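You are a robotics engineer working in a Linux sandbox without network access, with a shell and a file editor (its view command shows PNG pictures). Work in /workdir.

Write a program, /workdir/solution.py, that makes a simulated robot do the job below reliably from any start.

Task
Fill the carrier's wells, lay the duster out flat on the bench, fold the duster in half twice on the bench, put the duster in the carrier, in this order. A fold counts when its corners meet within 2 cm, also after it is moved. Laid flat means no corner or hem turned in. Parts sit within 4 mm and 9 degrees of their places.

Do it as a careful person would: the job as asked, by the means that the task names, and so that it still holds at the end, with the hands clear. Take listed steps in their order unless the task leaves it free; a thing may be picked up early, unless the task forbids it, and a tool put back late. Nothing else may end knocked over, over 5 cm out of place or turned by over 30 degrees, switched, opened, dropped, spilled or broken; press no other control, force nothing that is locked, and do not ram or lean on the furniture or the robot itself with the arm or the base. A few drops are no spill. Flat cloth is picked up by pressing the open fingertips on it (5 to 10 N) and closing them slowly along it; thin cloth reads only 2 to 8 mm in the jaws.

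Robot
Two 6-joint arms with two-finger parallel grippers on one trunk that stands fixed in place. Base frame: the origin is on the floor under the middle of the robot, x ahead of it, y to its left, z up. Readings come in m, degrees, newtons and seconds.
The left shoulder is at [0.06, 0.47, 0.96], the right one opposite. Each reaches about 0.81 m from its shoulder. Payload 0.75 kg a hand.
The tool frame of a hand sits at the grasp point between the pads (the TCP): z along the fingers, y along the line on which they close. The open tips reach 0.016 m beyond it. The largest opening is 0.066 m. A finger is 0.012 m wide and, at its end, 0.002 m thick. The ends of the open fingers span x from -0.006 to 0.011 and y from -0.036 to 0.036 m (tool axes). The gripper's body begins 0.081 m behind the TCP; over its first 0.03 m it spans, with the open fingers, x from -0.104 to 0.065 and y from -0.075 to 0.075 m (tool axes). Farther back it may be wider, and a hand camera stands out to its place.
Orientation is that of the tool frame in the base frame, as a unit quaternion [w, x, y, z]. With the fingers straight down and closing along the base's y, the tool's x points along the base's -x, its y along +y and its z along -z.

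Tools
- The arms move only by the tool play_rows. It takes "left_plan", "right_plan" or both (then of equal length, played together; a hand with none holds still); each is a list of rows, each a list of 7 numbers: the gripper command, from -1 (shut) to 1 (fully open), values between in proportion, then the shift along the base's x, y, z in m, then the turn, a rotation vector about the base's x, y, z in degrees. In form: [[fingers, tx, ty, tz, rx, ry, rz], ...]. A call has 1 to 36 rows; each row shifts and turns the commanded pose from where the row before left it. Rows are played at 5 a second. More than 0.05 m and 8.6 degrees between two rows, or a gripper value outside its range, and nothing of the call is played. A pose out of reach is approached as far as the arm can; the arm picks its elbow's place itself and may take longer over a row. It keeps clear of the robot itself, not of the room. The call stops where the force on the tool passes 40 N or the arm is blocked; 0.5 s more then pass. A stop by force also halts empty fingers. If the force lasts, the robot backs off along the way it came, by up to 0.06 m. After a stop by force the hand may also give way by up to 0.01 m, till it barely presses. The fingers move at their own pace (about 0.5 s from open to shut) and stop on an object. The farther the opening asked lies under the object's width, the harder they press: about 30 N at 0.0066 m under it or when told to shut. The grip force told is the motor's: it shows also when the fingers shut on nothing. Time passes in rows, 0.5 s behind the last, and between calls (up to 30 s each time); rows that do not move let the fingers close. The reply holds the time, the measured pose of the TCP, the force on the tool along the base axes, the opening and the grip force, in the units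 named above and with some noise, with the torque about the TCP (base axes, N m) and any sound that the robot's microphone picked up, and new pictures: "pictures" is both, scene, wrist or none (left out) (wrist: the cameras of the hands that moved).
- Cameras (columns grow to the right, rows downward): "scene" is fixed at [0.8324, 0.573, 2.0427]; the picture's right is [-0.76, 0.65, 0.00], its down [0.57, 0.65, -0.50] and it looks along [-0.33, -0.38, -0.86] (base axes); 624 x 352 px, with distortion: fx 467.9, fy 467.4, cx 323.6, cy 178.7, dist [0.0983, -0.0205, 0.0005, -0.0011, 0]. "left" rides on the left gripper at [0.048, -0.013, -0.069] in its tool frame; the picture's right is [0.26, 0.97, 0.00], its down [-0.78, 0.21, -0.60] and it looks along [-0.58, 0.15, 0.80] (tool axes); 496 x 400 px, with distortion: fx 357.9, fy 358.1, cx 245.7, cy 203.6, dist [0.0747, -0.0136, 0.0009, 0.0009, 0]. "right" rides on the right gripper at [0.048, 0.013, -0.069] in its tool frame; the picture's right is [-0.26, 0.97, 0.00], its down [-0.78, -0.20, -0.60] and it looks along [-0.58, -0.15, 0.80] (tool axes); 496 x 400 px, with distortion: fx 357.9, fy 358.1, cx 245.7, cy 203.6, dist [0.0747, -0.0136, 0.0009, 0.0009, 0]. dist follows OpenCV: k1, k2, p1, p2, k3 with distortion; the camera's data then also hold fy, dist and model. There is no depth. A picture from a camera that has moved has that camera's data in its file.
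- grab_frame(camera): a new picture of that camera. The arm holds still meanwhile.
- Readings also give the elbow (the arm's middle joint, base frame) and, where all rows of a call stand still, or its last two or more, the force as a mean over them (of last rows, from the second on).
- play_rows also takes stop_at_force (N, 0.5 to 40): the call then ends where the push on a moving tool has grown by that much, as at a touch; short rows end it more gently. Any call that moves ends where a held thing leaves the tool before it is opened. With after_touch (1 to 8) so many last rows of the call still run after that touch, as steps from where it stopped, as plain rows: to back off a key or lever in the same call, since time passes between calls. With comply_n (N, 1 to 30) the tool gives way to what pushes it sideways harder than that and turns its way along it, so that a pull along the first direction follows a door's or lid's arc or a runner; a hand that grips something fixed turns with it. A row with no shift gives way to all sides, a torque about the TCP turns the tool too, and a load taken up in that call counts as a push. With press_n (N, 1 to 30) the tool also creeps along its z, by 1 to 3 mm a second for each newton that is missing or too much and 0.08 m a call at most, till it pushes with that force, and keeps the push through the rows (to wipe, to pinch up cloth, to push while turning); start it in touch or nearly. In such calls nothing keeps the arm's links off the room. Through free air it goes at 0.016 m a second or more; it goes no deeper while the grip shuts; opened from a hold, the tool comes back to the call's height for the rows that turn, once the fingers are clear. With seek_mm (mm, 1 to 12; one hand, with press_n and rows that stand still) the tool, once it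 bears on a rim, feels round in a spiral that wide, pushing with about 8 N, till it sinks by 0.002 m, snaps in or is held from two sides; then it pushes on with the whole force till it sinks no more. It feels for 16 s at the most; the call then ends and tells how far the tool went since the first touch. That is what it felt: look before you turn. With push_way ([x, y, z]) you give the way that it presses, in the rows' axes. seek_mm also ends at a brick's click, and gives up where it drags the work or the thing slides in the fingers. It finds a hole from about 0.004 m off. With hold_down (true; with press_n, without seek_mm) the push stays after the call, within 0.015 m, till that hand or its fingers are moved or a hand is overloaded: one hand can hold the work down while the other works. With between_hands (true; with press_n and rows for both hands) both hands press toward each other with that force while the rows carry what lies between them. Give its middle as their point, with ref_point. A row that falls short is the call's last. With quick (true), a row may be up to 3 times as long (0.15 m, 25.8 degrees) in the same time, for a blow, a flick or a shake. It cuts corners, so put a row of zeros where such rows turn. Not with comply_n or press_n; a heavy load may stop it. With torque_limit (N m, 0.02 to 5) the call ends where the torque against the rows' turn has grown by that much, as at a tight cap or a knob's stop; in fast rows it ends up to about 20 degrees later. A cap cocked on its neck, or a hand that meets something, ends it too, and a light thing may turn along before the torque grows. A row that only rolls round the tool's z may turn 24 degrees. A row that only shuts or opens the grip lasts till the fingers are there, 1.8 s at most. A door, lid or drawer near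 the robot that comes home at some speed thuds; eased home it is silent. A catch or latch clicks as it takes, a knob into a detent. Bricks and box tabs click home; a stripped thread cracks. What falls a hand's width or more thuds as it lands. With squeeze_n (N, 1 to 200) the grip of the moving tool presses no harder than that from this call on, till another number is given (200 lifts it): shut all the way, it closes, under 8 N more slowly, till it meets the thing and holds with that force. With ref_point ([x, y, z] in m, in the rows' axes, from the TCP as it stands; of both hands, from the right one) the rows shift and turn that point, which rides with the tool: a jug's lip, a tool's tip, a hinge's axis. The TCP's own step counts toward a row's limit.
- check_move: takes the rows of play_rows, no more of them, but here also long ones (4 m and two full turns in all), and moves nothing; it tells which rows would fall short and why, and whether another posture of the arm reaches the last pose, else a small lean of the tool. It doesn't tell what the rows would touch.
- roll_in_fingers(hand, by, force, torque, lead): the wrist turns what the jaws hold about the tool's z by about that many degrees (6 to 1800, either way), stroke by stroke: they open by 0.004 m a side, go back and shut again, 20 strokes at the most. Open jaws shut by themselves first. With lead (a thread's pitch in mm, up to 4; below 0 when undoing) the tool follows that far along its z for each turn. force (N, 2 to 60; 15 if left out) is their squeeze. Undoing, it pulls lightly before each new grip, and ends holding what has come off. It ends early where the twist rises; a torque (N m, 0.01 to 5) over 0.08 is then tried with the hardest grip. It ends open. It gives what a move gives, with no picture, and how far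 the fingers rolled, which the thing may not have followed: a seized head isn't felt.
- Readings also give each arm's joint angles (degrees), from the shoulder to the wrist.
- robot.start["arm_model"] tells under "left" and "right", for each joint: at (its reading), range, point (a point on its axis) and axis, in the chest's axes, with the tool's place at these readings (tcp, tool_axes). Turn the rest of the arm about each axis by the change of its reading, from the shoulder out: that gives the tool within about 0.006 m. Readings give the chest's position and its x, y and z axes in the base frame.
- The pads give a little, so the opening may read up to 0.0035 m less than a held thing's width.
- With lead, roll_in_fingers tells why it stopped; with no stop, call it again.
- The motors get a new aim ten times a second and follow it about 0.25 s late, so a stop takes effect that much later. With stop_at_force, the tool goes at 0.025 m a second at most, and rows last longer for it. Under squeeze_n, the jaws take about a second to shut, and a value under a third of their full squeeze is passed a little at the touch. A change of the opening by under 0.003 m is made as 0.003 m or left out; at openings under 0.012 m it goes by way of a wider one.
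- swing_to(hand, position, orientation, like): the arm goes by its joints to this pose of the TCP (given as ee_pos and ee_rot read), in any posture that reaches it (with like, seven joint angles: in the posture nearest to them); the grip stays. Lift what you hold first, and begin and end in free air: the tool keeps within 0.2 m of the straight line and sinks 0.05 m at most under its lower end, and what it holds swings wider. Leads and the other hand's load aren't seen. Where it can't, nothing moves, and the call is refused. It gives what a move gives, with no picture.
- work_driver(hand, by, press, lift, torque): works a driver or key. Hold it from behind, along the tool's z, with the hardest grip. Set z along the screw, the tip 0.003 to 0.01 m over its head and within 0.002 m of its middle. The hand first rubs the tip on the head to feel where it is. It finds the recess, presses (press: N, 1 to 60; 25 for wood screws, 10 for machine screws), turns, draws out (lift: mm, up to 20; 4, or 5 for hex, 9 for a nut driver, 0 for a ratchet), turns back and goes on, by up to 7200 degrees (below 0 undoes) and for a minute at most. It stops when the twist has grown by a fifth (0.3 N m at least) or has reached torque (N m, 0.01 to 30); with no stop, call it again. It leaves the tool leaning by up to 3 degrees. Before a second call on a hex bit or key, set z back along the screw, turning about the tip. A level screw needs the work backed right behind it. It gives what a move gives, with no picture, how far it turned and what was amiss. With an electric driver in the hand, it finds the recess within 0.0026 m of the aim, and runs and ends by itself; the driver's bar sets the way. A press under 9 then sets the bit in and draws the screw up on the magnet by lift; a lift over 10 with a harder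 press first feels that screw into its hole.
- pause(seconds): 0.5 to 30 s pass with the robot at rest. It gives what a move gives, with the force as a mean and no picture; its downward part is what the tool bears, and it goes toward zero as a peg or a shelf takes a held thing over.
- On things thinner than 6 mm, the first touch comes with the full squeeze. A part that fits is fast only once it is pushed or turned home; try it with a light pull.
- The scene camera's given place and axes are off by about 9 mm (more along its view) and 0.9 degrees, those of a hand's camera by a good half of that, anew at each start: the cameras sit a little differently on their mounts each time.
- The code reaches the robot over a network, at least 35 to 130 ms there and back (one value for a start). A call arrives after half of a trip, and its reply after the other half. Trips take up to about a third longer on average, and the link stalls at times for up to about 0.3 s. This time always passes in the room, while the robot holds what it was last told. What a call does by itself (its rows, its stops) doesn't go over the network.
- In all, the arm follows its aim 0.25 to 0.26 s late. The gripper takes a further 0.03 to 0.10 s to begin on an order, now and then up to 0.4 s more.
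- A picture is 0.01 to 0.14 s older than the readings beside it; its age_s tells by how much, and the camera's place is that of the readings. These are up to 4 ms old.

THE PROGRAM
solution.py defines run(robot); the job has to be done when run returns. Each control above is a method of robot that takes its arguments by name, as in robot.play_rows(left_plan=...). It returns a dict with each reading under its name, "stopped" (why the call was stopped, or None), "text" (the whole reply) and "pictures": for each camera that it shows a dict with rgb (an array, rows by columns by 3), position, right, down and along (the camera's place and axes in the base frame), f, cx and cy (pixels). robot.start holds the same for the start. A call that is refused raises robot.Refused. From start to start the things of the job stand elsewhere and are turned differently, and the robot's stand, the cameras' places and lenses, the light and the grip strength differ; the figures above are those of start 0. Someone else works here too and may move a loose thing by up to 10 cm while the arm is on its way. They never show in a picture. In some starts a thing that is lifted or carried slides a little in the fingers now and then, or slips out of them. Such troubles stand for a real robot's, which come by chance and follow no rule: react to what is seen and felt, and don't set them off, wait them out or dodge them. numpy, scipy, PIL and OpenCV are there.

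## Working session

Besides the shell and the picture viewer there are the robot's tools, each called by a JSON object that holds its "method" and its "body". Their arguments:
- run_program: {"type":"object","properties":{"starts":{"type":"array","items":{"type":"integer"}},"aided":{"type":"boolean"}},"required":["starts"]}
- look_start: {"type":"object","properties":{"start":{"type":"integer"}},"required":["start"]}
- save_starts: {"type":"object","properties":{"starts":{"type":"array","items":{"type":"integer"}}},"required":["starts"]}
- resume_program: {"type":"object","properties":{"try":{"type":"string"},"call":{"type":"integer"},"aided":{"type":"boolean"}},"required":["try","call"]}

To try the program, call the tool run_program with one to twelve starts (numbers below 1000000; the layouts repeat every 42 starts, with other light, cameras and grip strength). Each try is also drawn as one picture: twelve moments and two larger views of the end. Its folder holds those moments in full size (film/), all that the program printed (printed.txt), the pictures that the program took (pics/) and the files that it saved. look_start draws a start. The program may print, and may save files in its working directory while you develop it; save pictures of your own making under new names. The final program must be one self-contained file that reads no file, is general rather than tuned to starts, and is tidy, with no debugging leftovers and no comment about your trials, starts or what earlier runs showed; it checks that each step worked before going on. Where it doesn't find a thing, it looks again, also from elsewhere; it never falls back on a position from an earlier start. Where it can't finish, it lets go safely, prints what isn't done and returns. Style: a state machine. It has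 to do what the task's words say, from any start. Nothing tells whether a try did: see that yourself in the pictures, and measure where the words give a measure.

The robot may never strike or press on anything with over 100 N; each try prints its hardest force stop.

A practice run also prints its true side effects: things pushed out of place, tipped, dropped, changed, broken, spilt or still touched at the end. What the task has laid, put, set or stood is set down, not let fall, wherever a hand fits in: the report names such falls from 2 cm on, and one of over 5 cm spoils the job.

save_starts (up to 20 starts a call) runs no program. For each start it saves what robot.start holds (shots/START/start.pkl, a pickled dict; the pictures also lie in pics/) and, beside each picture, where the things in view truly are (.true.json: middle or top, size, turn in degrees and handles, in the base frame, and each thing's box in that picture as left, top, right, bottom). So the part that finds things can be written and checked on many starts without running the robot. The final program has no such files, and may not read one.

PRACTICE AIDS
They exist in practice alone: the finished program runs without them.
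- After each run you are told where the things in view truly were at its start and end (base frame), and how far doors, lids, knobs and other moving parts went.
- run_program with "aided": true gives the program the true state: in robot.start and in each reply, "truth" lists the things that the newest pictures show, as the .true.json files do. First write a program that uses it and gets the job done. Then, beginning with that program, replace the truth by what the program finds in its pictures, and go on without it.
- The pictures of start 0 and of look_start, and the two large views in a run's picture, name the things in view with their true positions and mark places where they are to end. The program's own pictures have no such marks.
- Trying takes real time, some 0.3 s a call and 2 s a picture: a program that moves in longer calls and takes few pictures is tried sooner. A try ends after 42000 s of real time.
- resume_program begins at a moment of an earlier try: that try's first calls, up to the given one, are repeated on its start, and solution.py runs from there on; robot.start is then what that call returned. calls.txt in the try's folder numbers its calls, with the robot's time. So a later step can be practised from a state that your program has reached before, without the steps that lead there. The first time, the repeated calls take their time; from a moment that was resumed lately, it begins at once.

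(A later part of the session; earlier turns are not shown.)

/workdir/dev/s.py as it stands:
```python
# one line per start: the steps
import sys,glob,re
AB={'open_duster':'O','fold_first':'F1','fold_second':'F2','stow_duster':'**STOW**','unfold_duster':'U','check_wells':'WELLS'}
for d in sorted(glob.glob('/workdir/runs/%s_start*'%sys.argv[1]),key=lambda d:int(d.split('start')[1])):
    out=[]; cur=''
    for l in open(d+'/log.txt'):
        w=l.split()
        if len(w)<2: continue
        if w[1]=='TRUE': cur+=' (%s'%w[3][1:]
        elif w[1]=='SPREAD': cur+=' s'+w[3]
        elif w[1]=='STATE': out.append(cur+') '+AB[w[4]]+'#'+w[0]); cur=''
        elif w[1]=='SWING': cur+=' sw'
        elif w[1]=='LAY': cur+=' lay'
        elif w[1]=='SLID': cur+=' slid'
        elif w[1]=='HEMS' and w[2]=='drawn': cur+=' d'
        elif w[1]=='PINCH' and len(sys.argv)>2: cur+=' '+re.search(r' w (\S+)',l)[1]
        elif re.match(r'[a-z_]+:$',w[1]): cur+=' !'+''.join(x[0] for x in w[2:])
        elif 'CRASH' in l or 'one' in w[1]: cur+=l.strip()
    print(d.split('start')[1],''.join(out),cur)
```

```bash
cd /workdir/dev; sed -n 761,1000p e_cloth.py
```

```text
        view = self.rig.look(arm)
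        pixels = view.pixels([point + inset * along + offset * np.cross(UP, along)
                              for inset in (0.01, 0.014, 0.018) for offset in np.arange(-0.06, 0.06, 0.003)])
        cloth = sample(yellowness(view), pixels[view.sees(pixels)]) > 0
        print('   BEHIND', cloth.sum(), len(cloth))  # DEV
        if cloth.sum() > 0.7 * len(cloth) + 2:
            raise Setback("a layer of the duster stayed behind")

    def strip_at_hand(self, corners):
        """Whether the left hand can stand upright on the right end of the once folded duster."""
        along = unit(corners[3] - corners[0])
        tools = (over_hem(self.left, corners[0] + 0.07 * np.cross(along, UP) + off * along, along, self.solids, TWO_PLY, 0)
                 for off in (-0.005, 0.005))
        return all(tool is not None and abs(tool[2, 0]) < 0.2 for tool in tools) and corners[:, 0].min() > 0.25

    def shift_strip(self, corners):
        """Slide the once folded duster to where it is folded again."""
        frame, along = lane(self.carrier, 0.29, 0.03), unit(corners[3] - corners[0])
        middles = np.linspace(corners.mean(0), apply(frame, (SIDE / 4, SIDE / 2 + 0.025, 0)), 3)
        bearings = np.linspace(bearing(along), bearing(frame[:3, 1]), 3)
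        lead = np.clip(2 * (middles[-1] - middles[0]) @ along, -0.05, 0.05)
        self.slide(self.left, [aloft(self.left, middle + lead * way(to), hand(to - 90)) for middle, to in zip(middles, bearings)], OPENING)

    def watch_corner(self, corner, first, second):
        """How far off its place the right hand's camera sees a corner, where sides of these directions meet."""
        outline = Outline(corner, 0.12, 0.001).add(self.rig.look(self.right))
        draw(self.rig, outline, 'watch', [corner])  # DEV
        return outline.offset(corner + 0.035 * second, first, 0.012) * first + outline.offset(corner + 0.05 * first, second) * second

    def fold_strip(self, corners, failures):
        """With the left hand, bring the strip's right end onto its left end. Returns the corners that this covers.

        The hand leans back so that the loose corners fall forward. The right hand watches how far the pinch drags the lower half."""
        arm, along = self.left, unit(corners[3] - corners[0])
        ahead = np.cross(along, UP)
        right = self.edge_point(arm, corners[0], ahead, along, END_HOLD)
        left = self.edge_point(arm, corners[3], ahead, -along, END_HOLD - 0.005)
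        lookout = self.right.aiming(hand(bearing(along), 30), corners[3], 0.62, (0.0, -0.2))
        self.rig.move({self.right: lookout}, speed=0.25, grips={self.right: 1})
        before = self.watch_corner(corners[3], -along, ahead)
        self.take_edge(right, along, failures)
        self.carry_edge(right, along, [(0.065, 0.08, -15), (0.105, 0.103, -40)])
        dragged = np.nan_to_num(self.watch_corner(corners[3], -along, ahead) - before)
        print('   DRAGGED', (dragged[:2] * 1e3).round(), self.right.tip)  # DEV
        left = left + dragged
        goal = left + (0.004 * ahead - 0.003 * along) * (arm.width > 2 * DOUBLED)
        self.carry_edge(goal, along, [(-0.16, 0.105, -70), (-0.117, 0.092, -70), (-0.078, 0.07, -60)])
        self.carry_edge(goal, along, [(-0.048, 0.045, -50), (-0.034, 0.028, -43), (-0.028, 0.018, -40)], speed=0.05)
        self.stroke({arm: along})
        self.holds.clear()
        return [left - (END_HOLD - 0.007) * ahead - 0.001 * along, corners[2] + dragged]

    # -------- putting the folded duster away

    def shift_packet(self, arm, corners, goal):
        """Slide the folded duster, square to the carrier, till the middle of its crease lies at a goal."""
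        inward, behind = np.cross(UP, unit(corners[1] - corners[0])), self.carrier[:3, 1]
        points = np.linspace(corners[:2].mean(0) + 0.035 * inward, goal + 0.035 * behind, 5)
        yaws = np.linspace(bearing(inward), bearing(behind), 5) - 180 * (arm is self.left)
        self.slide(arm, [easiest(arm, [holding(hand(yaw, lean), point) for lean in range(0, 46, 3)],
                                 lambda tool: has_room(tool, OPENING, self.solids)) for point, yaw in zip(points, yaws)], OPENING)

    def loading_place(self):
        """Where the right hand can get under the crease beside the carrier, as near its middle line as may be."""
        behind = self.carrier[:3, 1]
        for nearer in np.arange(0, 0.05, 0.01):
            place = apply(self.carrier, (-nearer, 0.3, 0))
            place = place + behind * max(0.0, -0.03 - place[1])
            if self.right.stretch(scooping(place, behind, 40, OPENING)) < 0.89:
                break
        return place

    def crease_at_hand(self, corners):
        middle, inward = corners[:2].mean(0), np.cross(UP, unit(corners[1] - corners[0]))
        return abs(apply(inverse(self.carrier), middle)[0]) < 0.06 and inward @ self.carrier[:3, 1] > 0.98 and all(
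            sawing(self.right, middle + off * inward, inward, self.solids) for off in (-0.006, 0.008))

    def take_crease(self, point, inward, firmly):
        """Work a finger of the right hand under the crease, and grip all layers by their faces."""
        rig, arm, tools = self.rig, self.right, sawing(self.right, point, inward, self.solids) or [None]
        self.press_on(arm, tools[0], OPENING, 3)
        tools = [shifted(tool, UP * (arm.tool[2, 3] - tools[0][2, 3] + (-0.0035 if firmly else 0.002))) for tool in tools]
        rig.play({arm: tools[1:]})
        note(rig, 'PINCH under', arm, tools[-1])  # DEV
        if gap(arm.tool, tools[-1])[3:] @ inward > 0.008:
            rig.move({arm: shifted(tools[0], UP * 0.005)}, speed=0.06)
            raise Setback("the finger did not get under the duster")
        widths, eased = np.r_[np.linspace(OPENING, 0, 9)[1:], 0], np.minimum(np.arange(9) / 4, 1)
        rig.play({arm: [shifted(tools[-1], share * (0.005 * UP - 0.004 * inward) - tools[-1][:3, 1] * (OPENING - max(width, 0.004)) / 2)
                        for width, share in zip(widths, eased)]}, {arm: order(widths)})
        note(rig, 'PINCH', arm)  # DEV
        if arm.width < 3 * HELD:
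            raise Setback("the fingers got no hold of the duster")

    def stow_packet(self, corners, failures):
        """With the right hand, draw the folded duster by its crease low over the wall, and lay it in the compartment."""
        arm, along, behind = self.right, unit(corners[1] - corners[0]), self.carrier[:3, 1]
        inward, goal = np.cross(UP, along), apply(self.carrier, COMPARTMENT)

        def poses(width, legs):
            return [scooping(goal + distance * behind + UP * height, behind, tilt, width) for distance, height, tilt in legs]
        park(self.rig, self.left)
        point = self.edge_point(arm, corners[0], along, inward, SIDE / 4)
        self.take_crease(point, inward, firmly=failures > 0)
        self.carry({arm: [shifted(arm.tool, UP * 0.045 - 0.025 * inward)]}, speed=0.07)
        self.carry({arm: poses(0.004, [(0.17, 0.055, 42), (0.11, 0.05, 40), (0.07, 0.03, 36), (0.03, 0.018, 25), (SCOOP - 0.078, 0.012, 5)])}, speed=0.07)
        self.rig.set_grip(arm, 0.03)
        self.rig.move({arm: poses(0.03, [(-0.085, 0.018, -5), (-0.095, 0.04, -12), (-0.09, 0.12, -15)])}, speed=0.08)
        stack(self.rig, 'stowed')  # DEV


class Opener:
    """Chooses, from each new outline, the next move that brings a crumpled or badly folded duster nearer to flat."""

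    def __init__(self, hands):
        self.hands = hands
        self.begin()

    def begin(self, folded=False):
        self.marks = []     # places where a tip is less worth taking
        self.head = None        # where the hanging duster was let go: the tip farthest from there is a true corner
        self.best, self.fruitless = 0.0, 9 if folded else 0
        self.swings = 0     # in a row

    def doubts(self, outline, tips):
        """How unlike a true corner each tip is."""
        points = np.array([tip.point for tip in tips]).reshape(-1, 3)
        doubts = np.array([abs(tip.angle - 88) / (15 if tip.angle > 88 else 22) + min(outline.roughness(tip), 40) / 12 for tip in tips])
        for point, weight in self.marks:
            doubts += weight * (length(points - point) < 0.055)
        if self.head is not None and tips:
            doubts += 10 * (length(outline.rim - self.head).max() - length(points - self.head)) - 1.5
        return doubts

    def choose(self, outline):
        """The cost of the tips most like the ends of one hem; these; and how to drag one of them into reach first."""
        hands = self.hands
        meeting = apply(hands.carrier, (0.02, 0.26, 0))     # a spot that both hands reach
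        detour = 5 if outline.area > 0.7 * SIDE ** 2 else 1     # the cost of a drag, which spoils a duster that lies nearly open

        def taking(arm, tip, other, *more):
            return over_corner(arm, tip, other.point, hands.solids + list(more))[0]

        tips = [tip for tip in outline.tips() if hands.overhang(tip.point) < 0]
        pairs, best = [], (np.inf, None, None, None)
        for (first, one), (second, two) in itertools.permutations(zip(tips, self.doubts(outline, tips)), 2):
            across = second.point - first.point
            pairs.append((one + two + 40 * outline.bulge(first, second) + 0.5 * (1 - unit(across)[1])
                          + max(3 * (SIDE - length(across)), 40 * (length(across) - SIDE - 0.01)), first, second))
        for cost, first, second in sorted(pairs, key=lambda pair: pair[0]):
            if cost > best[0]:
                break
            right = taking(hands.right, first, second)
            if right is not None and second.point[1] - first.point[1] > 0.08 \
                    and taking(hands.left, second, first, hand_solid(right, 0.035)) is not None:
                return cost, first, second, None
            drags = [(first, meeting)] if length(first.point - meeting) > 0.07 else []
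            drags += [(second, first.point + 0.29 * way(70))] * (right is not None)
            for tip, goal in drags:
                total = cost + detour + 50 * max(outline.depth(np.linspace(tip.point, goal, 9)).max() - 0.025, 0)
                tools = hands.dragging(tip, goal, unit(outline.middle - goal)) if total < best[0] else None
                if tools is not None:
                    best = total, first, second, tools
        return best

    def step(self, outline):
        hands = self.hands
        if self.best and outline.area > 1.15 * self.best:
            self.fruitless = 0
        self.best = max(self.best, outline.area)
        cost, first, second, drag = self.choose(outline) if self.fruitless < 5 else (np.inf, None, None, None)
        print('   CHOICE %.1f' % cost, first and (int(first.angle), int(second.angle), drag and drag[0][:2, 3]))  # DEV
        if cost > 4 and self.fruitless < 5 and hands.overhang(outline.rim).max() > 0:
            self.fruitless += 1
            return hands.draw_in(outline)
        if cost > 11:
            self.begin()
            self.head = hands.fetch(outline)
            return
        self.marks, self.head = self.marks + [(first.point, 1.2), (second.point, 1.2)], None
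        self.fruitless += 1
        if drag is not None:
            hands.slide(hands.left, drag, 0)
            self.marks = [(apply(drag[-1], TIP), -1.5)]
            return
        self.fruitless += outline.area < 0.7 * SIDE ** 2
        hands.take_hem(first, second)
        span = hands.hang_up()
        near_hem = np.cross(first.inward + second.inward, second.point - first.point)[2] > 0
        swing = near_hem and self.swings < 2 and (cost < 3.5 or outline.area > 0.7 * SIDE ** 2) and span > hands.whole_hem - 0.02
        self.swings = self.swings + 1 if swing else 0
        (hands.swing_out if swing else hands.lay_away)(span)
        self.marks = [(at_height(arm.tip, BENCH), 1.5) for arm in hands.rig.arms]
```

```bash
cd /workdir/dev; cat devutil.py | head -150; cat replay.py; ls ../runs/229_start169 ; ls ../runs/229_start169/pics | wc -l
```

```text
import sys, pickle, time, os, copy
from a_core import *
np.set_printoptions(precision=4,suppress=True,linewidth=200)
def quiet():
    sys.stdout=open('log.txt','w',buffering=1)
def truth_of(reply):
    return {t['name']:t for t in reply.get('truth',[])}
def pack(view):
    v=copy.copy(view); v.rgb=view.rgb.astype(np.uint8); return v
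def unpack(v):
    v.rgb=v.rgb.astype(np.float32); return v
class Proxy:
    """counts calls; logs them"""
    def __init__(self,robot,n=0):
        self._r=robot; self.n=n; self.start=robot.start; self.Refused=robot.Refused; self.last=None; self.verbose=False
    def __getattr__(self,name):
        if name.startswith('_'): raise AttributeError(name)
        f=getattr(self._r,name)
        def g(**k):
            self.n+=1
            r=f(**k); self.last=r
            if self.verbose or r.get('stopped'): print('   STOP',str(r.get('stopped'))[11:90])
            if 'out of reach' in r.get('text',''): print('   #%d'%self.n,[l for l in r['text'].split('\n') if 'out of reach' in l])
            return r
        return g
def save(name,rig,*more):
    rob=rig.robot; rig.robot=None; rep=rig.reply; rig.reply={k:v for k,v in rep.items() if k!='pictures'}
    os.makedirs('/workdir/ck',exist_ok=True)
    pickle.dump((rob.n,os.path.basename(os.getcwd()),rig,more),open('/workdir/ck/%s.pkl'%name,'wb'))
    rig.robot=rob; rig.reply=rep
    print('CHECKPOINT',name,'try',os.path.basename(os.getcwd()),'call',rob.n,file=sys.__stdout__); print('CHECKPOINT',name,rob.n)
def load(name,robot):
    n,_,rig,more=pickle.load(open('/workdir/ck/%s.pkl'%name,'rb'))
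    rig.robot=Proxy(robot,n)
    return (rig,)+more
def duster(rig,say=''):
    r=rig.robot.grab_frame(camera='scene'); d=truth_of(r).get('duster')
    if d: print(say,'#%d'%rig.robot.n,'open',d['lies_open'],'top',d['top_z'],'own',d['own_corners'],{k:v for k,v in d.items() if k not in('name','centre','corners','top_z','own_corners','lies_open','box')})
    return d

_look=Rig.look
def look(self,arm):
    v=_look(self,arm); os.makedirs('views',exist_ok=True); w=copy.copy(v); w.rgb=cv2.imencode('.png',np.uint8(np.clip(v.rgb,0,255)))[1]; w.clear=np.packbits(v.clear)
    w.width=arm.width; w.truth=truth_of(self.reply)
    pickle.dump(w,open('views/%03d_%s.pkl'%(self.robot.n,arm.side[0]),'wb')); return v
Rig.look=look
def getview(f):
    v=pickle.load(open(f,'rb')); v.rgb=cv2.imdecode(v.rgb,1).astype(np.float32); v.clear=np.unpackbits(v.clear).reshape(v.rgb.shape[:2])>0; return v
import builtins
_print=builtins.print
def numbered(proxy):
    builtins.print=lambda *a,**k:_print('%3d'%proxy.n,*a,**k)

def note(rig,say,arm,goal=None):
    T=arm.tool
    print('  ',say,arm.side[0],'t=%.0f'%rig.reply['time'],'tip',arm.tip.round(3),'lean %.0f'%np.degrees(np.arccos(-T[2,2])),'str %.2f'%arm.stretch(T),'F',arm.force,'w %.1f'%(arm.width*1e3),'' if goal is None else 'miss %s'%(gap(T,goal)[3:]*1e3).round(),(rig.reply['stopped'] or '')[:60])
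def true_duster(rig):
    d=truth_of(rig.reply).get('duster')
    return (np.array(d['own_corners']),d) if d else (None,None)
def draw(rig,o,name,marks=(),size=None):
    big=o.grid.shape[0]>300; size=size or (480 if big else 300)
    im=np.ascontiguousarray(o.rgb[...,::-1]); lo=np.zeros(2)
    if big and o.area>0:
        m=o.grid.cells(o.middle).astype(int); h=int(0.24/o.grid.step); lo=np.maximum(m-h,0); im=im[lo[0]:lo[0]+2*h,lo[1]:lo[1]+2*h]
    k=size/im.shape[0]; im=cv2.resize(im,None,fx=k,fy=k,interpolation=cv2.INTER_CUBIC)
    im=np.ascontiguousarray(im[::-1,::-1]); H=np.array(im.shape[:2])
    P=lambda p:tuple(int(v) for v in (H-(o.grid.cells(p)-lo+0.5)*k)[::-1])
    for t in o.tips(): cv2.line(im,P(t.point),P(t.point+t.inward*0.012),(255,0,0),1); cv2.putText(im,'%d/%.0f'%(t.angle,min(o.roughness(t),99)),P(t.point-t.inward*0.012),0,0.4,(255,0,0),1)
    c,d=true_duster(rig)
    if c is not None:
        for i,q in enumerate(c): cv2.circle(im,P(q),3,(0,0,255),1); cv2.putText(im,str(i),P(q-0.004),0,0.4,(0,0,255),1)
        if big: print('   TRUE open',d['lies_open'],'top',d['top_z'],'pairs(01 12 23 30 02 13)',np.round([length(c[i]-c[j])*1e3 for i,j in ((0,1),(1,2),(2,3),(3,0),(0,2),(1,3))]),'z',((c[:,2]-BENCH)*1e3).round())
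    for q in marks: cv2.drawMarker(im,P(q),(0,160,0),0,8)

    cv2.imwrite('%s_%04d_%s.png'%('top' if big else 'near',rig.robot.n,name),im)
    if big:
        os.makedirs('outl',exist_ok=True); pickle.dump((o.grid.low,o.grid.step,np.float16(o.colour),np.float16(o.creases),np.packbits(o.known),c,d),__import__('gzip').open('outl/%04d_%s.pkl.gz'%(rig.robot.n,name),'wb',1))
builtins.note=note; builtins.draw=draw
def hook_outline(Outline):
    _add=Outline.add
    def add(self,view):
        f,seen=self.grid.unwarp(view,view.rgb,self.height)
        if not hasattr(self,'rgb'): self.rgb=np.zeros(self.grid.shape+(3,),np.uint8)
        m=seen&~self.known; self.rgb[m]=np.clip(f[m],0,255)
        return _add(self,view)
    Outline.add=add

def stack(rig,say):
    d=truth_of(rig.robot.grab_frame(camera='scene')).get('duster')
    if d:
        c=np.array(d['own_corners']); low=np.argsort(c[:,2])
        print('STACK',say,'max %.0f'%(length(c[:,None]-c).max()*1e3),'xy %.0f'%(length((c[:,None]-c)[...,:2]).max()*1e3),((c[3]-UP*BENCH)*1e3).round().astype(int),'rel',*((c[:3]-c[3])*1e3).round().astype(int))
builtins.stack=stack
def hems(rig,say):
    d=truth_of(rig.robot.grab_frame(camera='scene')).get('duster')
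    if d: print('HEMS',say,*((np.array(d['own_corners'])-UP*BENCH)*1e3).round().astype(int))
builtins.hems=hems

def snap(rig,arm,name): cv2.imwrite('g%04d%s.png'%(rig.robot.n,name),np.uint8(np.clip(rig.look(arm).rgb[...,::-1],0,255)))
builtins.snap=snap
import sys,glob,json,re
from devjob import *
from PIL import Image
def views_of(run,rig,first=0,last=9999):
    out=[]
    for f in sorted(glob.glob('/workdir/runs/%s/pics/*_[lr]*.png'%run),key=lambda f:int(os.path.basename(f).split('_')[0])):
        n,side=os.path.basename(f)[:-4].split('_'); n=int(n)
        if not first<=n<=last: continue
        d=json.load(open(f[:-4]+'.json')); d['rgb']=np.array(Image.open(f).convert('RGB')); arm=getattr(rig,side); v=View(d)
        told=v.told@inverse(arm.mount); j=arm.TYPICAL+np.radians([arm.toward(told[:3,3])*arm.axes[0][2],0,0,0,0,wrap(arm.toward(told[:3,3])-bearing(told[:3,1])+90)*arm.axes[0][2]])
        v.joints=arm.solve(told,j); v.tool=arm.tool_at(v.joints); v.pose=arm.camera_at(v); v.rgb=v.rgb*arm.balance; v.n=n; v.side=side; v.tip=apply(v.tool,TIP); hide_fingers(v,0.066); out.append(v)
    return out
if __name__=='__main__':
    _,_,rig,more=pickle.load(open('/workdir/ck/filled_34.pkl','rb')); run=sys.argv[1]; os.chdir('/workdir/runs/'+run)
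    class R: n=0
    rig.robot=R; rig.reply={}; o=None; last=-9; V=views_of(run,rig,190); T=dict((int(l.split()[0]),float(l.split()[1])) for l in open('calls.txt'))
    high=lambda v:v.eye[2]>BENCH+0.33
    for v,w in zip(V,V[1:]+[None]):
        if high(v):
            o=(o or Outline(np.array([0.45,0.1,0]),0.55)).add(v)
            if w is None or not high(w) or w.n>v.n+2:
                R.n=v.n; print(v.n,'t=0','area %.0f%%'%(o.area/0.11*100),end=''); k=o.folds(); draw(rig,o,str(k)); o=None
calls.txt
film
film.png
pics
printed.txt
solution.py
256
```

```bash
cd /workdir/dev; cat > ../solution.py <<'E'
import sys; sys.path.insert(0,'/workdir/dev')
from devjob import *
def run(robot):
    print('dev stub, does nothing')
E
echo ok
```

```text
ok
```

{"method": "run_program", "body": {"starts": [169], "aided": true}}

```text
start 169: the program ran to its end; ended at 0 s after 0 calls; force stops 0; side effects: none; picture: runs/230_start169/film.png
truly, at the start (base frame, m): screen spray middle [0.57, -0.365, 0.796], turned -93.0 degrees; contact cleaner middle [0.578, -0.236, 0.791], turned -93.0 degrees; dusting brush middle [0.585, -0.111, 0.784], turned -93.0 degrees; heat paste middle [0.566, -0.43, 0.767], turned -93.0 degrees; solder dispenser middle [0.574, -0.301, 0.775], turned -93.0 degrees; fuse pack middle [0.581, -0.171, 0.77], turned -93.0 degrees; duster middle [0.51, 0.17, 0.761], its own corners [[0.484, 0.178, 0.741], [0.426, 0.112, 0.761], [0.634, 0.136, 0.741], [0.552, 0.273, 0.742]], 24% lying open; bench top [0.577, -0.206, 0.74], turned -93.0 degrees; carrier top [0.389, -0.21, 0.744], turned -93.0 degrees; house-call carrier middle [0.385, -0.275, 0.757], turned -93.0 degrees; long steel tray middle [0.575, -0.271, 0.746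], turned -93.0 degrees
truly, at the end (base frame, m): screen spray middle [0.57, -0.365, 0.796], turned -93.0 degrees; contact cleaner middle [0.578, -0.236, 0.791], turned -93.0 degrees; dusting brush middle [0.585, -0.111, 0.784], turned -93.0 degrees; heat paste middle [0.566, -0.43, 0.767], turned -93.0 degrees; solder dispenser middle [0.574, -0.301, 0.775], turned -93.0 degrees; fuse pack middle [0.581, -0.171, 0.77], turned -93.0 degrees; duster middle [0.51, 0.17, 0.761], its own corners [[0.484, 0.178, 0.741], [0.426, 0.112, 0.761], [0.634, 0.136, 0.741], [0.552, 0.273, 0.742]], 24% lying open; bench top [0.577, -0.206, 0.74], turned -93.0 degrees; carrier top [0.389, -0.21, 0.744], turned -93.0 degrees; house-call carrier middle [0.385, -0.275, 0.757], turned -93.0 degrees; long steel tray middle [0.575, -0.271, 0.746], turned -93.0 degrees
dev stub, does nothing
```

```bash
cd /workdir/dev; python3 build.py; cmp ../solution.py old/built_c20a.py
```

```text
2521 lines
unbound set()
unused [] []
```

```bash
cd /workdir/runs; for s in 159 160 161 162 163 164 165 166 167 168 169 170; do echo $s $(tail -1 229_start$s/calls.txt | cut -c1-60) "| $(wc -l < 229_start$s/printed.txt)"; done; for s in 159 160 164; do echo == $s; cat 229_start$s/printed.txt | head -20; done; sed -n 1,5p 229_start159/calls.txt | cut -c1-200
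```

```text
159 730 1231.8 s play_rows | 2
160 607 981.3 s play_rows | 1
161 393 660.6 s play_rows | 1
162 486 777.8 s play_rows | 1
163 2230 3681.1 s play_rows | 11
164 1375 2349.1 s play_rows | 3
165 351 568.4 s play_rows | 1
166 424 715.2 s play_rows | 1
167 465 841.2 s play_rows | 6
168 2187 3644.1 s play_rows | 12
169 486 834.1 s play_rows | 4
170 1367 2334.4 s play_rows | 7
== 159
fold_second: the fingers got no good hold of the duster
Done.
== 160
Done.
== 164
open_duster: the duster's corner is no longer where it was seen
open_duster: a place on the duster is out of reach
Done.
1 3.2 s play_rows
2 3.3 s grab_frame
3 11.4 s play_rows
4 12.2 s play_rows
5 14.0 s play_rows
```

```bash
cd /workdir/dev; cat a_core.py
```

```text
import collections
import itertools

import cv2
import numpy as np
from scipy import ndimage
from scipy.optimize import least_squares
from scipy.spatial.transform import Rotation

BENCH = 0.740       # height of the bench's top
UP = np.array([0.0, 0.0, 1.0])
OPENING = 0.066     # of the fully open fingers
TIP = np.array([0.003, 0.0, 0.016])     # middle of the fingertips, in the tool frame


class Setback(Exception):
    """A step did not work out."""


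# ---------------------------------------------------------------- geometry

def turn(vector):
    """Rotation matrix of a rotation vector (radians)."""
    return cv2.Rodrigues(np.asarray(vector, float))[0]


def turn_of(matrix):
    """Rotation vector (radians) of a rotation matrix."""
    return Rotation.from_matrix(matrix).as_rotvec()


def spin(degrees):
    return turn(UP * np.radians(degrees))


def pose(rotation=None, position=(0, 0, 0)):
    frame = np.eye(4)
    if rotation is not None:
        frame[:3, :3] = rotation
    frame[:3, 3] = position
    return frame


def shifted(frame, shift):
    return pose(frame[:3, :3], frame[:3, 3] + shift)


def nudged(frame, step):
    """The frame turned about its own origin by step[:3] and shifted by step[3:]."""
    return pose(turn(step[:3]) @ frame[:3, :3], frame[:3, 3] + step[3:])


def gap(frame, goal):
    """The step with which nudged() takes frame to goal."""
    return np.r_[turn_of(goal[:3, :3] @ frame[:3, :3].T), goal[:3, 3] - frame[:3, 3]]


def apply(frame, points):
    return np.asarray(points, float) @ frame[:3, :3].T + frame[:3, 3]


def inverse(frame):
    return pose(frame[:3, :3].T, -frame[:3, :3].T @ frame[:3, 3])


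def length(vector):
    return np.linalg.norm(vector, axis=-1)


def unit(vector):
    return vector / np.maximum(length(vector), 1e-12)[..., None]


def bearing(vector):
    return np.degrees(np.arctan2(vector[1], vector[0]))


def way(degrees):
    return spin(degrees)[:, 0]


def wrap(degrees, period=360):
    return (degrees + period / 2) % period - period / 2


def at_height(point, height):
    return np.array([point[0], point[1], height])


def hand(yaw, lean=0.0, toward=None):
    """Fingers down with the camera looking along yaw; then the tips lean toward a bearing."""
    axis = np.cross(way(yaw if toward is None else toward), UP)
    return turn(axis * np.radians(lean)) @ spin(yaw) @ np.diag([-1.0, 1.0, -1.0])


def holding(rotation, point, local=TIP):
    """The tool pose that brings a point of the tool to a point in the room."""
    return pose(rotation, np.asarray(point, float) - rotation @ local)


def between(first, last, count):
    step = gap(first, last)
    return [nudged(first, step * (i + 1) / count) for i in range(count)]


def soften(errors, scale):
    """Errors whose squares make a robust cost."""
    return np.sign(errors) * np.sqrt(np.log1p((errors / scale) ** 2)) * scale


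# ---------------------------------------------------------------- pictures

class View:
    """A picture with its lens and the place it was taken from."""

    def __init__(self, picture):
        self.rgb = np.asarray(picture["rgb"], np.float32)
        u, _, vt = np.linalg.svd(np.array([picture[k] for k in ("right", "down", "along")], float).T)
        self.told = self.pose = pose(u @ vt, picture["position"])
        self.focal = np.array([picture["f"], picture.get("fy", picture["f"])], float)
        self.centre = np.array([picture["cx"], picture["cy"]], float)
        self.dist = np.array(picture.get("dist", np.zeros(5)), float)
        self.size = np.array(self.rgb.shape[1::-1])
        self.clear = np.ones(self.rgb.shape[:2], bool)      # not hidden by the fingers
        self.joints = self.tool = None

    @property
    def eye(self):
        return self.pose[:3, 3]

    def pixels(self, points, camera=None):
        local = apply(inverse(self.pose if camera is None else camera), points)
        x, y = np.moveaxis(local[..., :2] / np.maximum(local[..., 2:], 1e-3), -1, 0)
        k1, k2, p1, p2, k3 = self.dist
        r2 = np.minimum(x * x + y * y, 2.0)
        k = 1 + r2 * (k1 + r2 * (k2 + r2 * k3))
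        bent = [x * k + 2 * p1 * x * y + p2 * (r2 + 2 * x * x), y * k + p1 * (r2 + 2 * y * y) + 2 * p2 * x * y]
        return np.clip(np.stack(bent, -1) * self.focal + self.centre, -1e4, 1e4)

    def rays(self, pixels):
        """Directions of pixels in the camera's frame."""
        lens = np.array([[self.focal[0], 0, self.centre[0]], [0, self.focal[1], self.centre[1]], [0, 0, 1]])
        flat = cv2.undistortPoints(np.asarray(pixels, float).reshape(-1, 1, 2), lens, self.dist).reshape(-1, 2)
        return np.c_[flat, np.ones(len(flat))]

    def on_level(self, pixels, height):
        rays = self.rays(pixels) @ self.pose[:3, :3].T
        return self.eye + rays * ((height - self.eye[2]) / np.minimum(rays[:, 2], -1e-3))[:, None]

    def sees(self, pixels):
        inside = ((pixels >= 2) & (pixels <= self.size - 3)).all(-1)
        index = np.clip(np.rint(pixels), 0, self.size - 1).astype(int)
        return inside & self.clear[index[..., 1], index[..., 0]]


def sample(image, pixels):
    return ndimage.map_coordinates(image, [pixels[..., 1], pixels[..., 0]], order=1, mode="nearest")


def blur(image, sigma):
    return cv2.GaussianBlur(image, (0, 0), sigma)


def peaks(scores):
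    """Place (fractional index) and height of each row's highest score."""
    rows, best = np.arange(len(scores)), scores[:, 1:-1].argmax(1) + 1
    a, b, c = scores[rows, best - 1], scores[rows, best], scores[rows, best + 1]
    return best + np.clip(0.5 * (a - c) / np.minimum(a - 2 * b + c, -1e-6), -1, 1), b


class Grid:
    """A level raster over the bench; rows run along x, columns along y."""

    def __init__(self, low, high, step):
        self.low, self.step = np.array(low[:2], float), step
        self.shape = tuple(np.ceil((np.array(high[:2]) - self.low) / step).astype(int))

    def points(self, height):
        cells = np.moveaxis(np.indices(self.shape), 0, -1)
        return np.concatenate([self.place(cells), np.full(self.shape + (1,), height)], -1)

    def place(self, cells):
        return self.low + np.asarray(cells) * self.step

    def cells(self, points):
        return (np.asarray(points)[..., :2] - self.low) / self.step

    def unwarp(self, view, image, height):
        """The image as seen from straight above, and where the view covers it."""
        pixels = view.pixels(self.points(height)).astype(np.float32)
        flat = cv2.remap(image, pixels[..., 0], pixels[..., 1], cv2.INTER_LINEAR, borderMode=cv2.BORDER_REPLICATE)
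        return flat, view.sees(pixels)


# ---------------------------------------------------------------- the fingers in a hand's picture

def finger_corners(width):
    """Near and far corner of each fingertip, in the tool frame."""
    return np.array([[x, side * width / 2, 0.016] for side in (1, -1) for x in (0.0089, -0.0016)])


def finger_edges(width):
    """For each finger its near side, its end and its far side, as (from, to) in the tool frame."""
    corners, edges = finger_corners(width).reshape(2, 2, 3), []
    for side, (near, far) in zip((1, -1), corners):
        edges += [(near, near + 0.024 * np.array([0.222, 0.37 * side, -1])), (near, far),
                  (far, far + 0.03 * np.array([-0.313, 0.075 * side, -1]))]
    return np.array(edges)


def hide_fingers(view, width):
    hidden = np.zeros(view.clear.shape, np.uint8)
    camera = inverse(view.tool) @ view.pose
    for near, _, far in finger_edges(width).reshape(2, 3, 2, 3):
        tips, sides = view.pixels(np.array([near, far]), camera).transpose(1, 0, 2)
        ends = tips + 900 * unit(sides - tips)
        outline = np.array([ends[0], tips[0], tips[1], ends[1]]).astype(np.int32)
        cv2.fillPoly(hidden, [outline], 1)
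    view.clear = cv2.dilate(hidden, np.ones((7, 7), np.uint8)) == 0


def find_fingertips(view, mount, width):
    """Rays to the four corners of the fingertips, or None where the background hides them."""
    light = blur(view.rgb.mean(2), 0.8)
    edges = finger_edges(width)
    points = edges[:, :1] + np.linspace(0.12, 0.88, 12)[None, :, None] * (edges[:, 1:] - edges[:, :1])

    def outline(step):
        pixels = view.pixels(points, nudged(mount, step))
        normals = unit(pixels[:, -1] - pixels[:, 0])[:, ::-1] * [1, -1]
        inside = pixels.reshape(2, -1, 2).mean(1).repeat(3, 0)
        normals *= np.sign(((pixels.mean(1) - inside) * normals).sum(1))[:, None]
        return pixels.reshape(-1, 2), normals.repeat(12, 0)

    step = np.zeros(6)
    for span in (45, 25, 12, 6, 4):
        pixels, normals = outline(step)
        offsets = np.arange(-span - 1, span + 1.01, 0.5)
        values = sample(light, pixels[:, None] + offsets[None, :, None] * normals[:, None])
        index, rise = peaks(values[:, 4:] - values[:, :-4])
        found, good = pixels + (index * 0.5 - span)[:, None] * normals, rise > 12

        def misfit(trial):
            guess, across = outline(trial)
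            errors = ((guess - found) * across).sum(1) * good
            return np.r_[soften(errors, span / 5) / 0.5, trial[:3] / 0.015, trial[3:] / 0.006]
        step = least_squares(misfit, step, method="lm").x
    lines = []
    for edge, usable in zip(found.reshape(6, 12, 2), good.reshape(6, 12)):
        if usable.sum() < 8:
            return None
        rays = view.rays(edge[usable])
        dx, dy, x, y = cv2.fitLine(np.float32(rays[:, :2] * 400), cv2.DIST_HUBER, 0.3, 1e-3, 1e-3).ravel()
        lines.append(np.array([-dy, dx, (dy * x - dx * y) / 400]))
        if np.median(abs(rays @ lines[-1])) > 0.001:
            return None
    rays = np.array([np.cross(lines[i], lines[i + 1]) for i in (0, 1, 3, 4)])
    rays /= rays[:, 2:]
    fitted = apply(inverse(nudged(mount, step)), finger_corners(width))
    return rays if abs(fitted / fitted[:, 2:] - rays).max() < 0.007 else None


# ---------------------------------------------------------------- the carrier

DECK = 0.025        # height of the wells' deck over the bench
FLOOR = 0.004       # of the wells' and the compartment's floor
WELLS = {           # in the carrier's frame: middle, half sizes of the painted ring, weights of its colour
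    "screen spray": ((0.073, -0.079), (0.0211, 0), (0.2, 0.2, 0.2)),
    "contact cleaner": ((0.073, -0.1414), (0.0238, 0), (1, -0.5, -0.5)),
    "dusting brush": ((0.004, -0.079), (0.0172, 0), (1, 0, -1)),
    "heat paste": ((0.004, -0.1414), (0.0273, 0), (-1, 0, 1)),
    "solder dispenser": ((-0.065, -0.079), (0.0148, 0), (-0.6, 1, -0.4)),
    "fuse pack": ((-0.065, -0.1414), (0.0136, 0.0234), (0.5, 0, -0.5)),
}
WELLS_MIDDLE = np.array([0.004, -0.110, DECK])
COMPARTMENT = np.array([0.0, 0.065, FLOOR])


def carrier_at(x, y, yaw):
    return pose(turn(UP * yaw), (x, y, BENCH))


def well_ring(name):
    """Points along a well's ring and their outward normals, in the carrier's frame."""
    middle, (a, b), _ = WELLS[name]
    if b:
        long, short = np.linspace(-0.8, 0.8, 12), np.linspace(-0.7, 0.7, 8)
        points = np.r_[np.c_[np.full(12, a), long * b], np.c_[short * a, np.full(8, b)]]
        normals = np.r_[np.tile([1.0, 0], (12, 1)), np.tile([0, 1.0], (8, 1))]
        points, normals = np.r_[points, -points], np.r_[normals, -normals]
    else:
        angles = np.arange(40) * np.pi / 20
        normals = np.c_[np.cos(angles), np.sin(angles)]
        points = a * normals
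    return np.c_[points + middle, np.full(40, DECK)], np.c_[normals, np.zeros(40)]


def ring_colour(view, name):
    return view.rgb @ np.float32(WELLS[name][2])


def search_carrier(view, low, high, yaws):
    """The carrier's frame, as it seems in this view, where the pattern of the rings fits best."""
    grid = Grid(low, high, 0.002)
    ridges = {}
    for name in WELLS:
        flat, seen = grid.unwarp(view, ring_colour(view, name), BENCH + DECK)
        ridge = blur(flat, 0.8) - blur(flat, 2.0)
        ridges[name] = np.clip(ridge, -2.5, 2.5) * seen
    best, found = -np.inf, None
    for scale in (0.9, 0.95, 1.0, 1.05, 1.1):
        def response(name, yaw):
            kernel = np.zeros((37, 37), np.float32)
            ring = (well_ring(name)[0] - [*WELLS[name][0], DECK]) @ spin(yaw).T * scale / grid.step
            np.add.at(kernel, tuple(np.rint(ring[:, :2] + 18).astype(int).T), 1 / len(ring))
            return cv2.filter2D(ridges[name], -1, kernel, borderType=cv2.BORDER_CONSTANT)
        discs = {name: cv2.dilate(response(name, 0), np.ones((3, 3))) for name in WELLS if not WELLS[name][1][1]}
        for yaw in yaws:
            total = 0
            for name, (middle, _, _) in WELLS.items():
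                scores = discs[name] if name in discs else cv2.dilate(response(name, yaw), np.ones((3, 3)))
                offset = spin(yaw)[:2, :2] @ (middle - WELLS_MIDDLE[:2]) * scale / grid.step
                total = total + cv2.warpAffine(scores, np.float32([[1, 0, -offset[1]], [0, 1, -offset[0]]]),
                                               scores.shape[::-1])
            total = blur(total, 1.0)
            if total.max() > best:
                best, found = total.max(), (scale, yaw, np.unravel_index(total.argmax(), total.shape))
    scale, yaw, cell = found
    middle = view.eye + (at_height(grid.place(cell), BENCH + DECK) - view.eye) / scale
    return holding(spin(yaw), middle, WELLS_MIDDLE), best


def fit_rings(view, carrier, spans=(0.008, 0.004, 0.002, 0.0015), trust=(0.1, 0.05)):
    """The camera's pose in the carrier's frame, its weight matrix and how many ring points agree."""
    prior = camera = inverse(carrier) @ view.pose
    colours = {name: blur(ring_colour(view, name), 0.8) for name in WELLS}
    fine, side = 0.00025, 12
    for span in spans:
        marks, normals, rays = [], [], []
        offsets = np.arange(-span - side * fine, span + (side + 0.5) * fine, fine)
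        for name in WELLS:
            points, outward = well_ring(name)
            pixels = view.pixels(points[:, None] + offsets[None, :, None] * outward[:, None], camera)
            values = ndimage.uniform_filter1d(sample(colours[name], pixels), 5, axis=1)
            middle, inner, outer = values[:, side:-side], values[:, :-2 * side], values[:, 2 * side:]
            index, _ = peaks(ndimage.gaussian_filter1d(middle - (inner + outer) / 2, 2, axis=1))
            height = (middle - np.maximum(inner, outer))[np.arange(40), np.rint(index).astype(int)]
            good = view.sees(pixels).all(1) & (height > max(4, 0.35 * np.percentile(height, 80)))
            if good.any():
                marks.append(points[good])
                normals.append(outward[good])
                rays.append(view.rays(view.pixels(points + (index * fine - span)[:, None] * outward, camera)[good]))
        if sum(map(len, marks)) < 30:
            return None, None, 0
        marks, normals, rays = np.vstack(marks), np.vstack(normals), np.vstack(rays)

        def errors(step):
            trial = nudged(camera, step)
            sight = rays @ trial[:3, :3].T
< truncated lines 360-372 >
...------------------------------------------ the arms

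def order(width):
    """The gripper command for an opening."""
    return np.clip(2 * np.asarray(width) / OPENING - 1, -1, 1)


class Arm:
    """One arm: its kinematics, the errors of its readings and the slack in its joints."""

    JOINTS = [0, 1, 3, 4, 5, 6]
    # Unknowns: joint offsets, base shift, camera mount (turn, shift), joint gains.
    USUAL = np.r_[np.radians([0, -1.25, 0.55, 0, 0, 0]), 0, 0, -0.006, [0] * 6, 0.002, -0.006, -0.011, 0.003, -0.011, -0.004]
    SPREAD = np.r_[np.radians([0.8, 0.5, 0.6, 3, 3, 3]), 0.01, 0.005, 0.003, [0.008] * 3, [0.005] * 3, [0.004] * 6]
    TYPICAL = np.radians([0, 10, 95, 0, 70, 0])

    def __init__(self, side, start):
        self.side = side
        model = start["arm_model"][side]
        chest = pose(np.array(start["chest axes"], float).T, start["chest position"])
        self.zero = np.radians(model["at"])[self.JOINTS]
        self.limits = np.radians(model["range"])[self.JOINTS]
        self.axes = unit(np.array(model["axis"])[self.JOINTS] @ chest[:3, :3].T)
        self.pivots = apply(chest, np.array(model["point"])[self.JOINTS])
        u, _, vt = np.linalg.svd(np.array(model["tool_axes"]).T)
        self.rest = chest @ pose(u @ vt, model["tcp"])
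        self.shoulder = self.pivots[1]
        self.span = length(self.pivots[2] - self.pivots[1]) + length(self.pivots[4] - self.pivots[2])
        self.wrist = apply(inverse(self.rest), self.pivots[4])
        self.errors = self.USUAL
        self.slack = np.zeros(6)
        self.grip = 1.0
        self.balance = np.ones(3, np.float32)       # of its camera's colours
        self.read(start)
        self.mount = inverse(self.chain(self.joints)[0]) @ View(start["pictures"][side]).told

    def read(self, reply):
        w, x, y, z = reply[self.side + "_ee_rot"]
        told = pose(Rotation.from_quat([x, y, z, w]).as_matrix(), reply[self.side + "_ee_pos"])
        self.joints = self.solve(told, np.radians(reply[self.side + "_joint angles"])[self.JOINTS])
        self.width = reply[self.side + "_gripper_width"]
        self.force = np.array(reply.get(self.side + "_mean force", reply[self.side + "_ft_force"]))

    def chain(self, joints):
        """The tool's pose at these joint angles, and its Jacobian."""
        frame, axes, pivots = np.eye(4), np.empty((6, 3)), np.empty((6, 3))
        for i in range(6):
            axes[i], pivots[i] = frame[:3, :3] @ self.axes[i], apply(frame, self.pivots[i])
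            rotation = turn(self.axes[i] * (joints[i] - self.zero[i]))
            frame = frame @ pose(rotation, self.pivots[i] - rotation @ self.pivots[i])
        tool = frame @ self.rest
        return tool, np.c_[axes, np.cross(axes, tool[:3, 3] - pivots)].T

    def solve(self, tool, joints):
        for _ in range(25):
            frame, jacobian = self.chain(joints)
            miss = gap(frame, tool)
            if abs(miss).max() < 1e-5:
                break
            step = np.linalg.solve(jacobian.T @ jacobian + 1e-5 * np.eye(6), jacobian.T @ miss)
            joints = joints + step * min(1.0, 0.4 / abs(step).max())
        return joints

    def true_joints(self, joints, errors):
        return joints + errors[:6] + errors[15:] * (joints - self.TYPICAL)

    def tool_at(self, joints, errors=None):
        """Where the tool truly is when the joints read so."""
        errors = self.errors if errors is None else errors
        return shifted(self.chain(self.true_joints(joints, errors))[0], errors[6:9])

    def joints_for(self, tool, near):
        offsets, gains = self.errors[:6], self.errors[15:]
        joints = self.solve(shifted(tool, -self.errors[6:9]), self.true_joints(near, self.errors))
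        return (joints - offsets + gains * self.TYPICAL) / (1 + gains)

    @property
    def tool(self):
        return self.tool_at(self.joints)

    @property
    def tip(self):
        return apply(self.tool, TIP)

    def camera_at(self, view, errors=None):
        errors = self.errors if errors is None else errors
        mount = inverse(self.chain(view.joints)[0]) @ view.told
        return self.tool_at(view.joints, errors) @ nudged(mount, errors[9:15])

    def toward(self, point):
        return bearing(np.asarray(point)[:2] - self.shoulder[:2])

    @property
    def twist(self):
        """How far the forearm may roll; less on the arm that works among the upright parts."""
        return np.radians(90 if self.side == "right" else 115)

    def stretch(self, tool):
        """How much of its length the arm needs for this pose."""
        return length(apply(tool, self.wrist) - self.errors[6:9] - self.shoulder) / self.span

    def allows(self, joints):
        """Within the joints' ranges, and with the wrist well away from lying straight."""
        margin = np.radians(5)
        return bool((joints > self.limits[:, 0] + margin).all() and (joints < self.limits[:, 1] - margin).all()
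                    and abs(joints[3]) < self.twist and joints[4] > np.radians(12))

    def posture(self, tool):
        """The joint readings for a pose, or None if it is out of reach."""
        if not 0.33 < self.stretch(tool) < 0.975:
            return None
        heading = self.toward(apply(tool, self.wrist)) * self.axes[0][2]
        roll = wrap(self.toward(tool[:3, 3]) - bearing(tool[:3, 1]) + 90) * self.axes[0][2]
        joints = self.joints_for(tool, self.TYPICAL + np.radians([heading, 0, 0, 0, 0, roll]))
        return joints if abs(gap(self.tool_at(joints), tool)).max() < 1e-3 and self.allows(joints) else None

    def reaches(self, tool):
        return self.posture(tool) is not None

    def route(self, first, goal):
        """Joint readings along the way to a goal: a straight line if the joints can follow it, else by the joints."""
        last = self.posture(goal)
        line, joints = between(self.tool_at(first), goal, 12), [first]
        for tool in line:
            joints.append(self.joints_for(tool, joints[-1]))
        smooth = abs(np.diff(joints, axis=0)).max() < 0.5
        if last is None and not smooth:
            raise Setback("a place is out of reach")
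        straight = smooth and all(map(self.allows, joints[2:])) and max(map(self.stretch, line)) < 0.985
        if last is None or straight and abs(joints[-1] - last).max() < 0.01:
            return np.array(joints)
        return np.linspace(first, last, 13)

    def aiming(self, rotation, point, distance, spot=(0.0, -0.1)):
        """The tool pose that shows a point, at this distance, between the fingers."""
        mount = nudged(self.mount, self.errors[9:15])
        return holding(rotation, point, apply(mount, distance * unit(np.array([*spot, 1.0]))))

    def friction(self):
        """By how much each joint trails its command; the shoulder's share grows with the reach."""
        reach = length(self.tip[:2] - self.shoulder[:2])
        return np.radians([0.18, 0.25 + 1.15 * reach, 0.4, 0.2, 0.25, 0.2])

    def rows(self, tools, grips, quick=False):
        """Rows that take the tool through these true poses, allowing for the joints' friction."""
        joints, slack, friction = self.joints, self.slack, self.friction()
        command, rows = self.chain(joints + slack)[0], []
        for tool, grip in zip(tools, grips):
            if tool is not None:
                goal = self.joints_for(tool, joints)
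                urge = np.clip((goal - joints) / np.radians(0.08), -1, 1)
                slack = slack + abs(urge) ** 2 * (np.sign(urge) * friction - slack)
                joints = goal
            step = gap(command, self.chain(joints + slack)[0])
            step /= max(1.0, max(length(step[:3]) / np.radians(8.5), length(step[3:]) / 0.049) / (3 if quick else 1))
            command = nudged(command, step)
            rows.append([float(v) for v in (grip, *step[3:], *np.degrees(step[:3]))])
        return rows, (self.joints, joints + slack, slack)

    def catch_up(self, before, aim, slack):
        """After a move: a joint that was dragged along trails by its friction, the others by what is left."""
        friction = self.friction()
        dragged = (self.joints - before) * np.sign(slack) > np.radians(0.15)
        self.slack = np.clip(np.where(dragged, slack, aim - self.joints), -friction, friction)


class Rig:
    """Both arms and the cameras, in true coordinates."""

    def __init__(self, robot):
        self.robot = robot
        self.left, self.right = Arm("left", robot.start), Arm("right", robot.start)
        self.arms = [self.left, self.right]
        self.reply = robot.start

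    def other(self, arm):
        return self.left if arm is self.right else self.right

    def take(self, reply):
        self.reply = reply
        if "left the tool" in (reply["stopped"] or ""):
            self.reply = dict(reply, stopped="slipped")
            reply = self.robot.pause(seconds=1.5)       # the empty fingers shut meanwhile
        for arm in self.arms:
            arm.read(reply)

    def play(self, paths, grips=None, **options):
        """Play poses (None: stand still) row by row. Returns why it was stopped, or None."""
        count = max(map(len, paths.values()))
        for first in range(0, count, 36):
            plans, aims = {}, {}
            for arm, path in paths.items():
                tools = (list(path) + [None] * count)[:count][first:first + 36]
                orders = np.broadcast_to((grips or {}).get(arm, arm.grip), count)[first:first + 36]
                plans[arm.side + "_plan"], aims[arm] = arm.rows(tools, orders, "quick" in options)
                arm.grip = float(orders[-1])
            self.take(self.robot.play_rows(**plans, **options))
            for arm, aim in aims.items():
                arm.catch_up(*aim)
                if "measured one" in (self.reply["stopped"] or "") or self.reply["stopped"] == "slipped":
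                    arm.slack = np.zeros(6)
            if self.reply["stopped"] or "out of reach" in self.reply["text"]:
                return self.reply["stopped"] or "out of reach"
        return None

    def move(self, goals, speed=0.15, **options):
        """Take each arm along straight lines through its poses, all in step."""
        goals = {arm: way_ if isinstance(way_, list) else [way_] for arm, way_ in goals.items()}
        paths, joints = {arm: [] for arm in goals}, {arm: arm.joints for arm in goals}
        for leg in zip(*goals.values()):
            routes = {arm: arm.route(joints[arm], goal) for arm, goal in zip(goals, leg)}
            count = 1
            for arm, route in routes.items():
                tools = [arm.tool_at(j) for j in route]
                steps = np.array([gap(a, b) for a, b in zip(tools, tools[1:])])
                need = np.maximum(length(steps[:, 3:]) / min(speed / 5, 0.042), length(steps[:, :3]) / np.radians(7))
                count = max(count, int(np.ceil(need.max() * len(need))))
            for arm, route in routes.items():
                shares = np.arange(1, count + 1) / count * (len(route) - 1)
                along = np.array([np.interp(shares, np.arange(len(route)), column) for column in route.T]).T
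                paths[arm] += [arm.tool_at(j) for j in along]
                joints[arm] = route[-1]
        return self.play(paths, **options)

    def settle(self, goals, within=0.001, tries=5):
        """Correct what friction and sag have left."""
        for _ in range(tries):
            misses = [gap(arm.tool, goal) for arm, goal in goals.items()]
            if all(length(m[3:]) < within and length(m[:3]) < within * 8 for m in misses):
                return
            if self.play({arm: [goal, None] for arm, goal in goals.items()}):
                return

    def set_grip(self, arm, width, **options):
        self.play({arm: [None] * 3}, {arm: order(width)}, **options)

    def look(self, arm):
        reply = self.robot.play_rows(**{arm.side + "_plan": [[arm.grip, 0, 0, 0, 0, 0, 0]]}, pictures="wrist")
        self.take(reply)
        view = View(reply["pictures"][arm.side])
        view.rgb, view.joints, view.tool = view.rgb * arm.balance, arm.joints, arm.tool
        view.pose = arm.camera_at(view)
        hide_fingers(view, arm.width)
        return view

    def look_scene(self):
        return View(self.robot.grab_frame(camera="scene")["pictures"]["scene"])


class Calibration:
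    """Finds the errors of the arms' readings, and the carrier, from views of its rings."""

    def __init__(self, rig):
        self.rig = rig
        self.sightings, self.fingertips = [], {}
        self.place = None       # x, y and yaw of the carrier

    @property
    def carrier(self):
        return carrier_at(*self.place)

    def add_fingertips(self, arm, view):
        rays = find_fingertips(view, arm.mount, arm.width)
        if rays is not None:
            self.fingertips[arm] = (rays, arm.width)
            self.solve()
        return rays is not None

    def add_rings(self, arm, view, low, high, yaws):
        seeming, _ = search_carrier(view, low, high, yaws)
        camera, weight, agreeing = fit_rings(view, seeming)
        if agreeing < 100 or length(turn_of((view.pose @ inverse(camera))[:3, :3])[:2]) > np.radians(12):
            return False
        if self.place is None:
            seeming = view.pose @ inverse(camera)
            self.place = np.array([*seeming[:2, 3], np.radians(bearing(seeming[:3, 0]))])
        self.sightings.append((arm, view, camera, weight))
        deck = view.pixels(WELLS_MIDDLE + [(x, y, 0) for x in np.linspace(-0.1, 0.1, 20) for y in np.linspace(-0.06, 0.06, 12)], camera)
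        grey = np.float32([np.median(sample(blur(view.rgb[..., k], 1.5), deck[view.sees(deck)])) for k in range(3)])
        arm.balance = arm.balance * (grey.mean() / grey) ** 0.5
        self.solve()
        return True

    def solve(self):
        arms, count = self.rig.arms, len(Arm.SPREAD)
        before = np.zeros(3) if self.place is None else self.place

        def misfit(unknowns):
            errors = dict(zip(arms, unknowns[3:].reshape(2, count)))
            into = inverse(carrier_at(*unknowns[:3]))
            terms = [unknowns[:3] - before] + [(errors[arm] - Arm.USUAL) / Arm.SPREAD for arm in arms]
            for arm, view, camera, weight in self.sightings:
                terms.append(soften(weight @ gap(camera, into @ arm.camera_at(view, errors[arm])), 4))
            for arm, (rays, width) in self.fingertips.items():
                corners = apply(inverse(nudged(arm.mount, errors[arm][9:15])), finger_corners(width))
                terms.append(((corners / corners[:, 2:] - rays)[:, :2] / 0.002).ravel())
            return np.concatenate(terms)
        fit = least_squares(misfit, np.r_[before, arms[0].errors, arms[1].errors], method="lm", xtol=1e-4, ftol=1e-4)
        for arm, errors in zip(arms, fit.x[3:].reshape(2, count)):
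            arm.errors = errors
        if self.place is not None:
            self.place = fit.x[:3]
```

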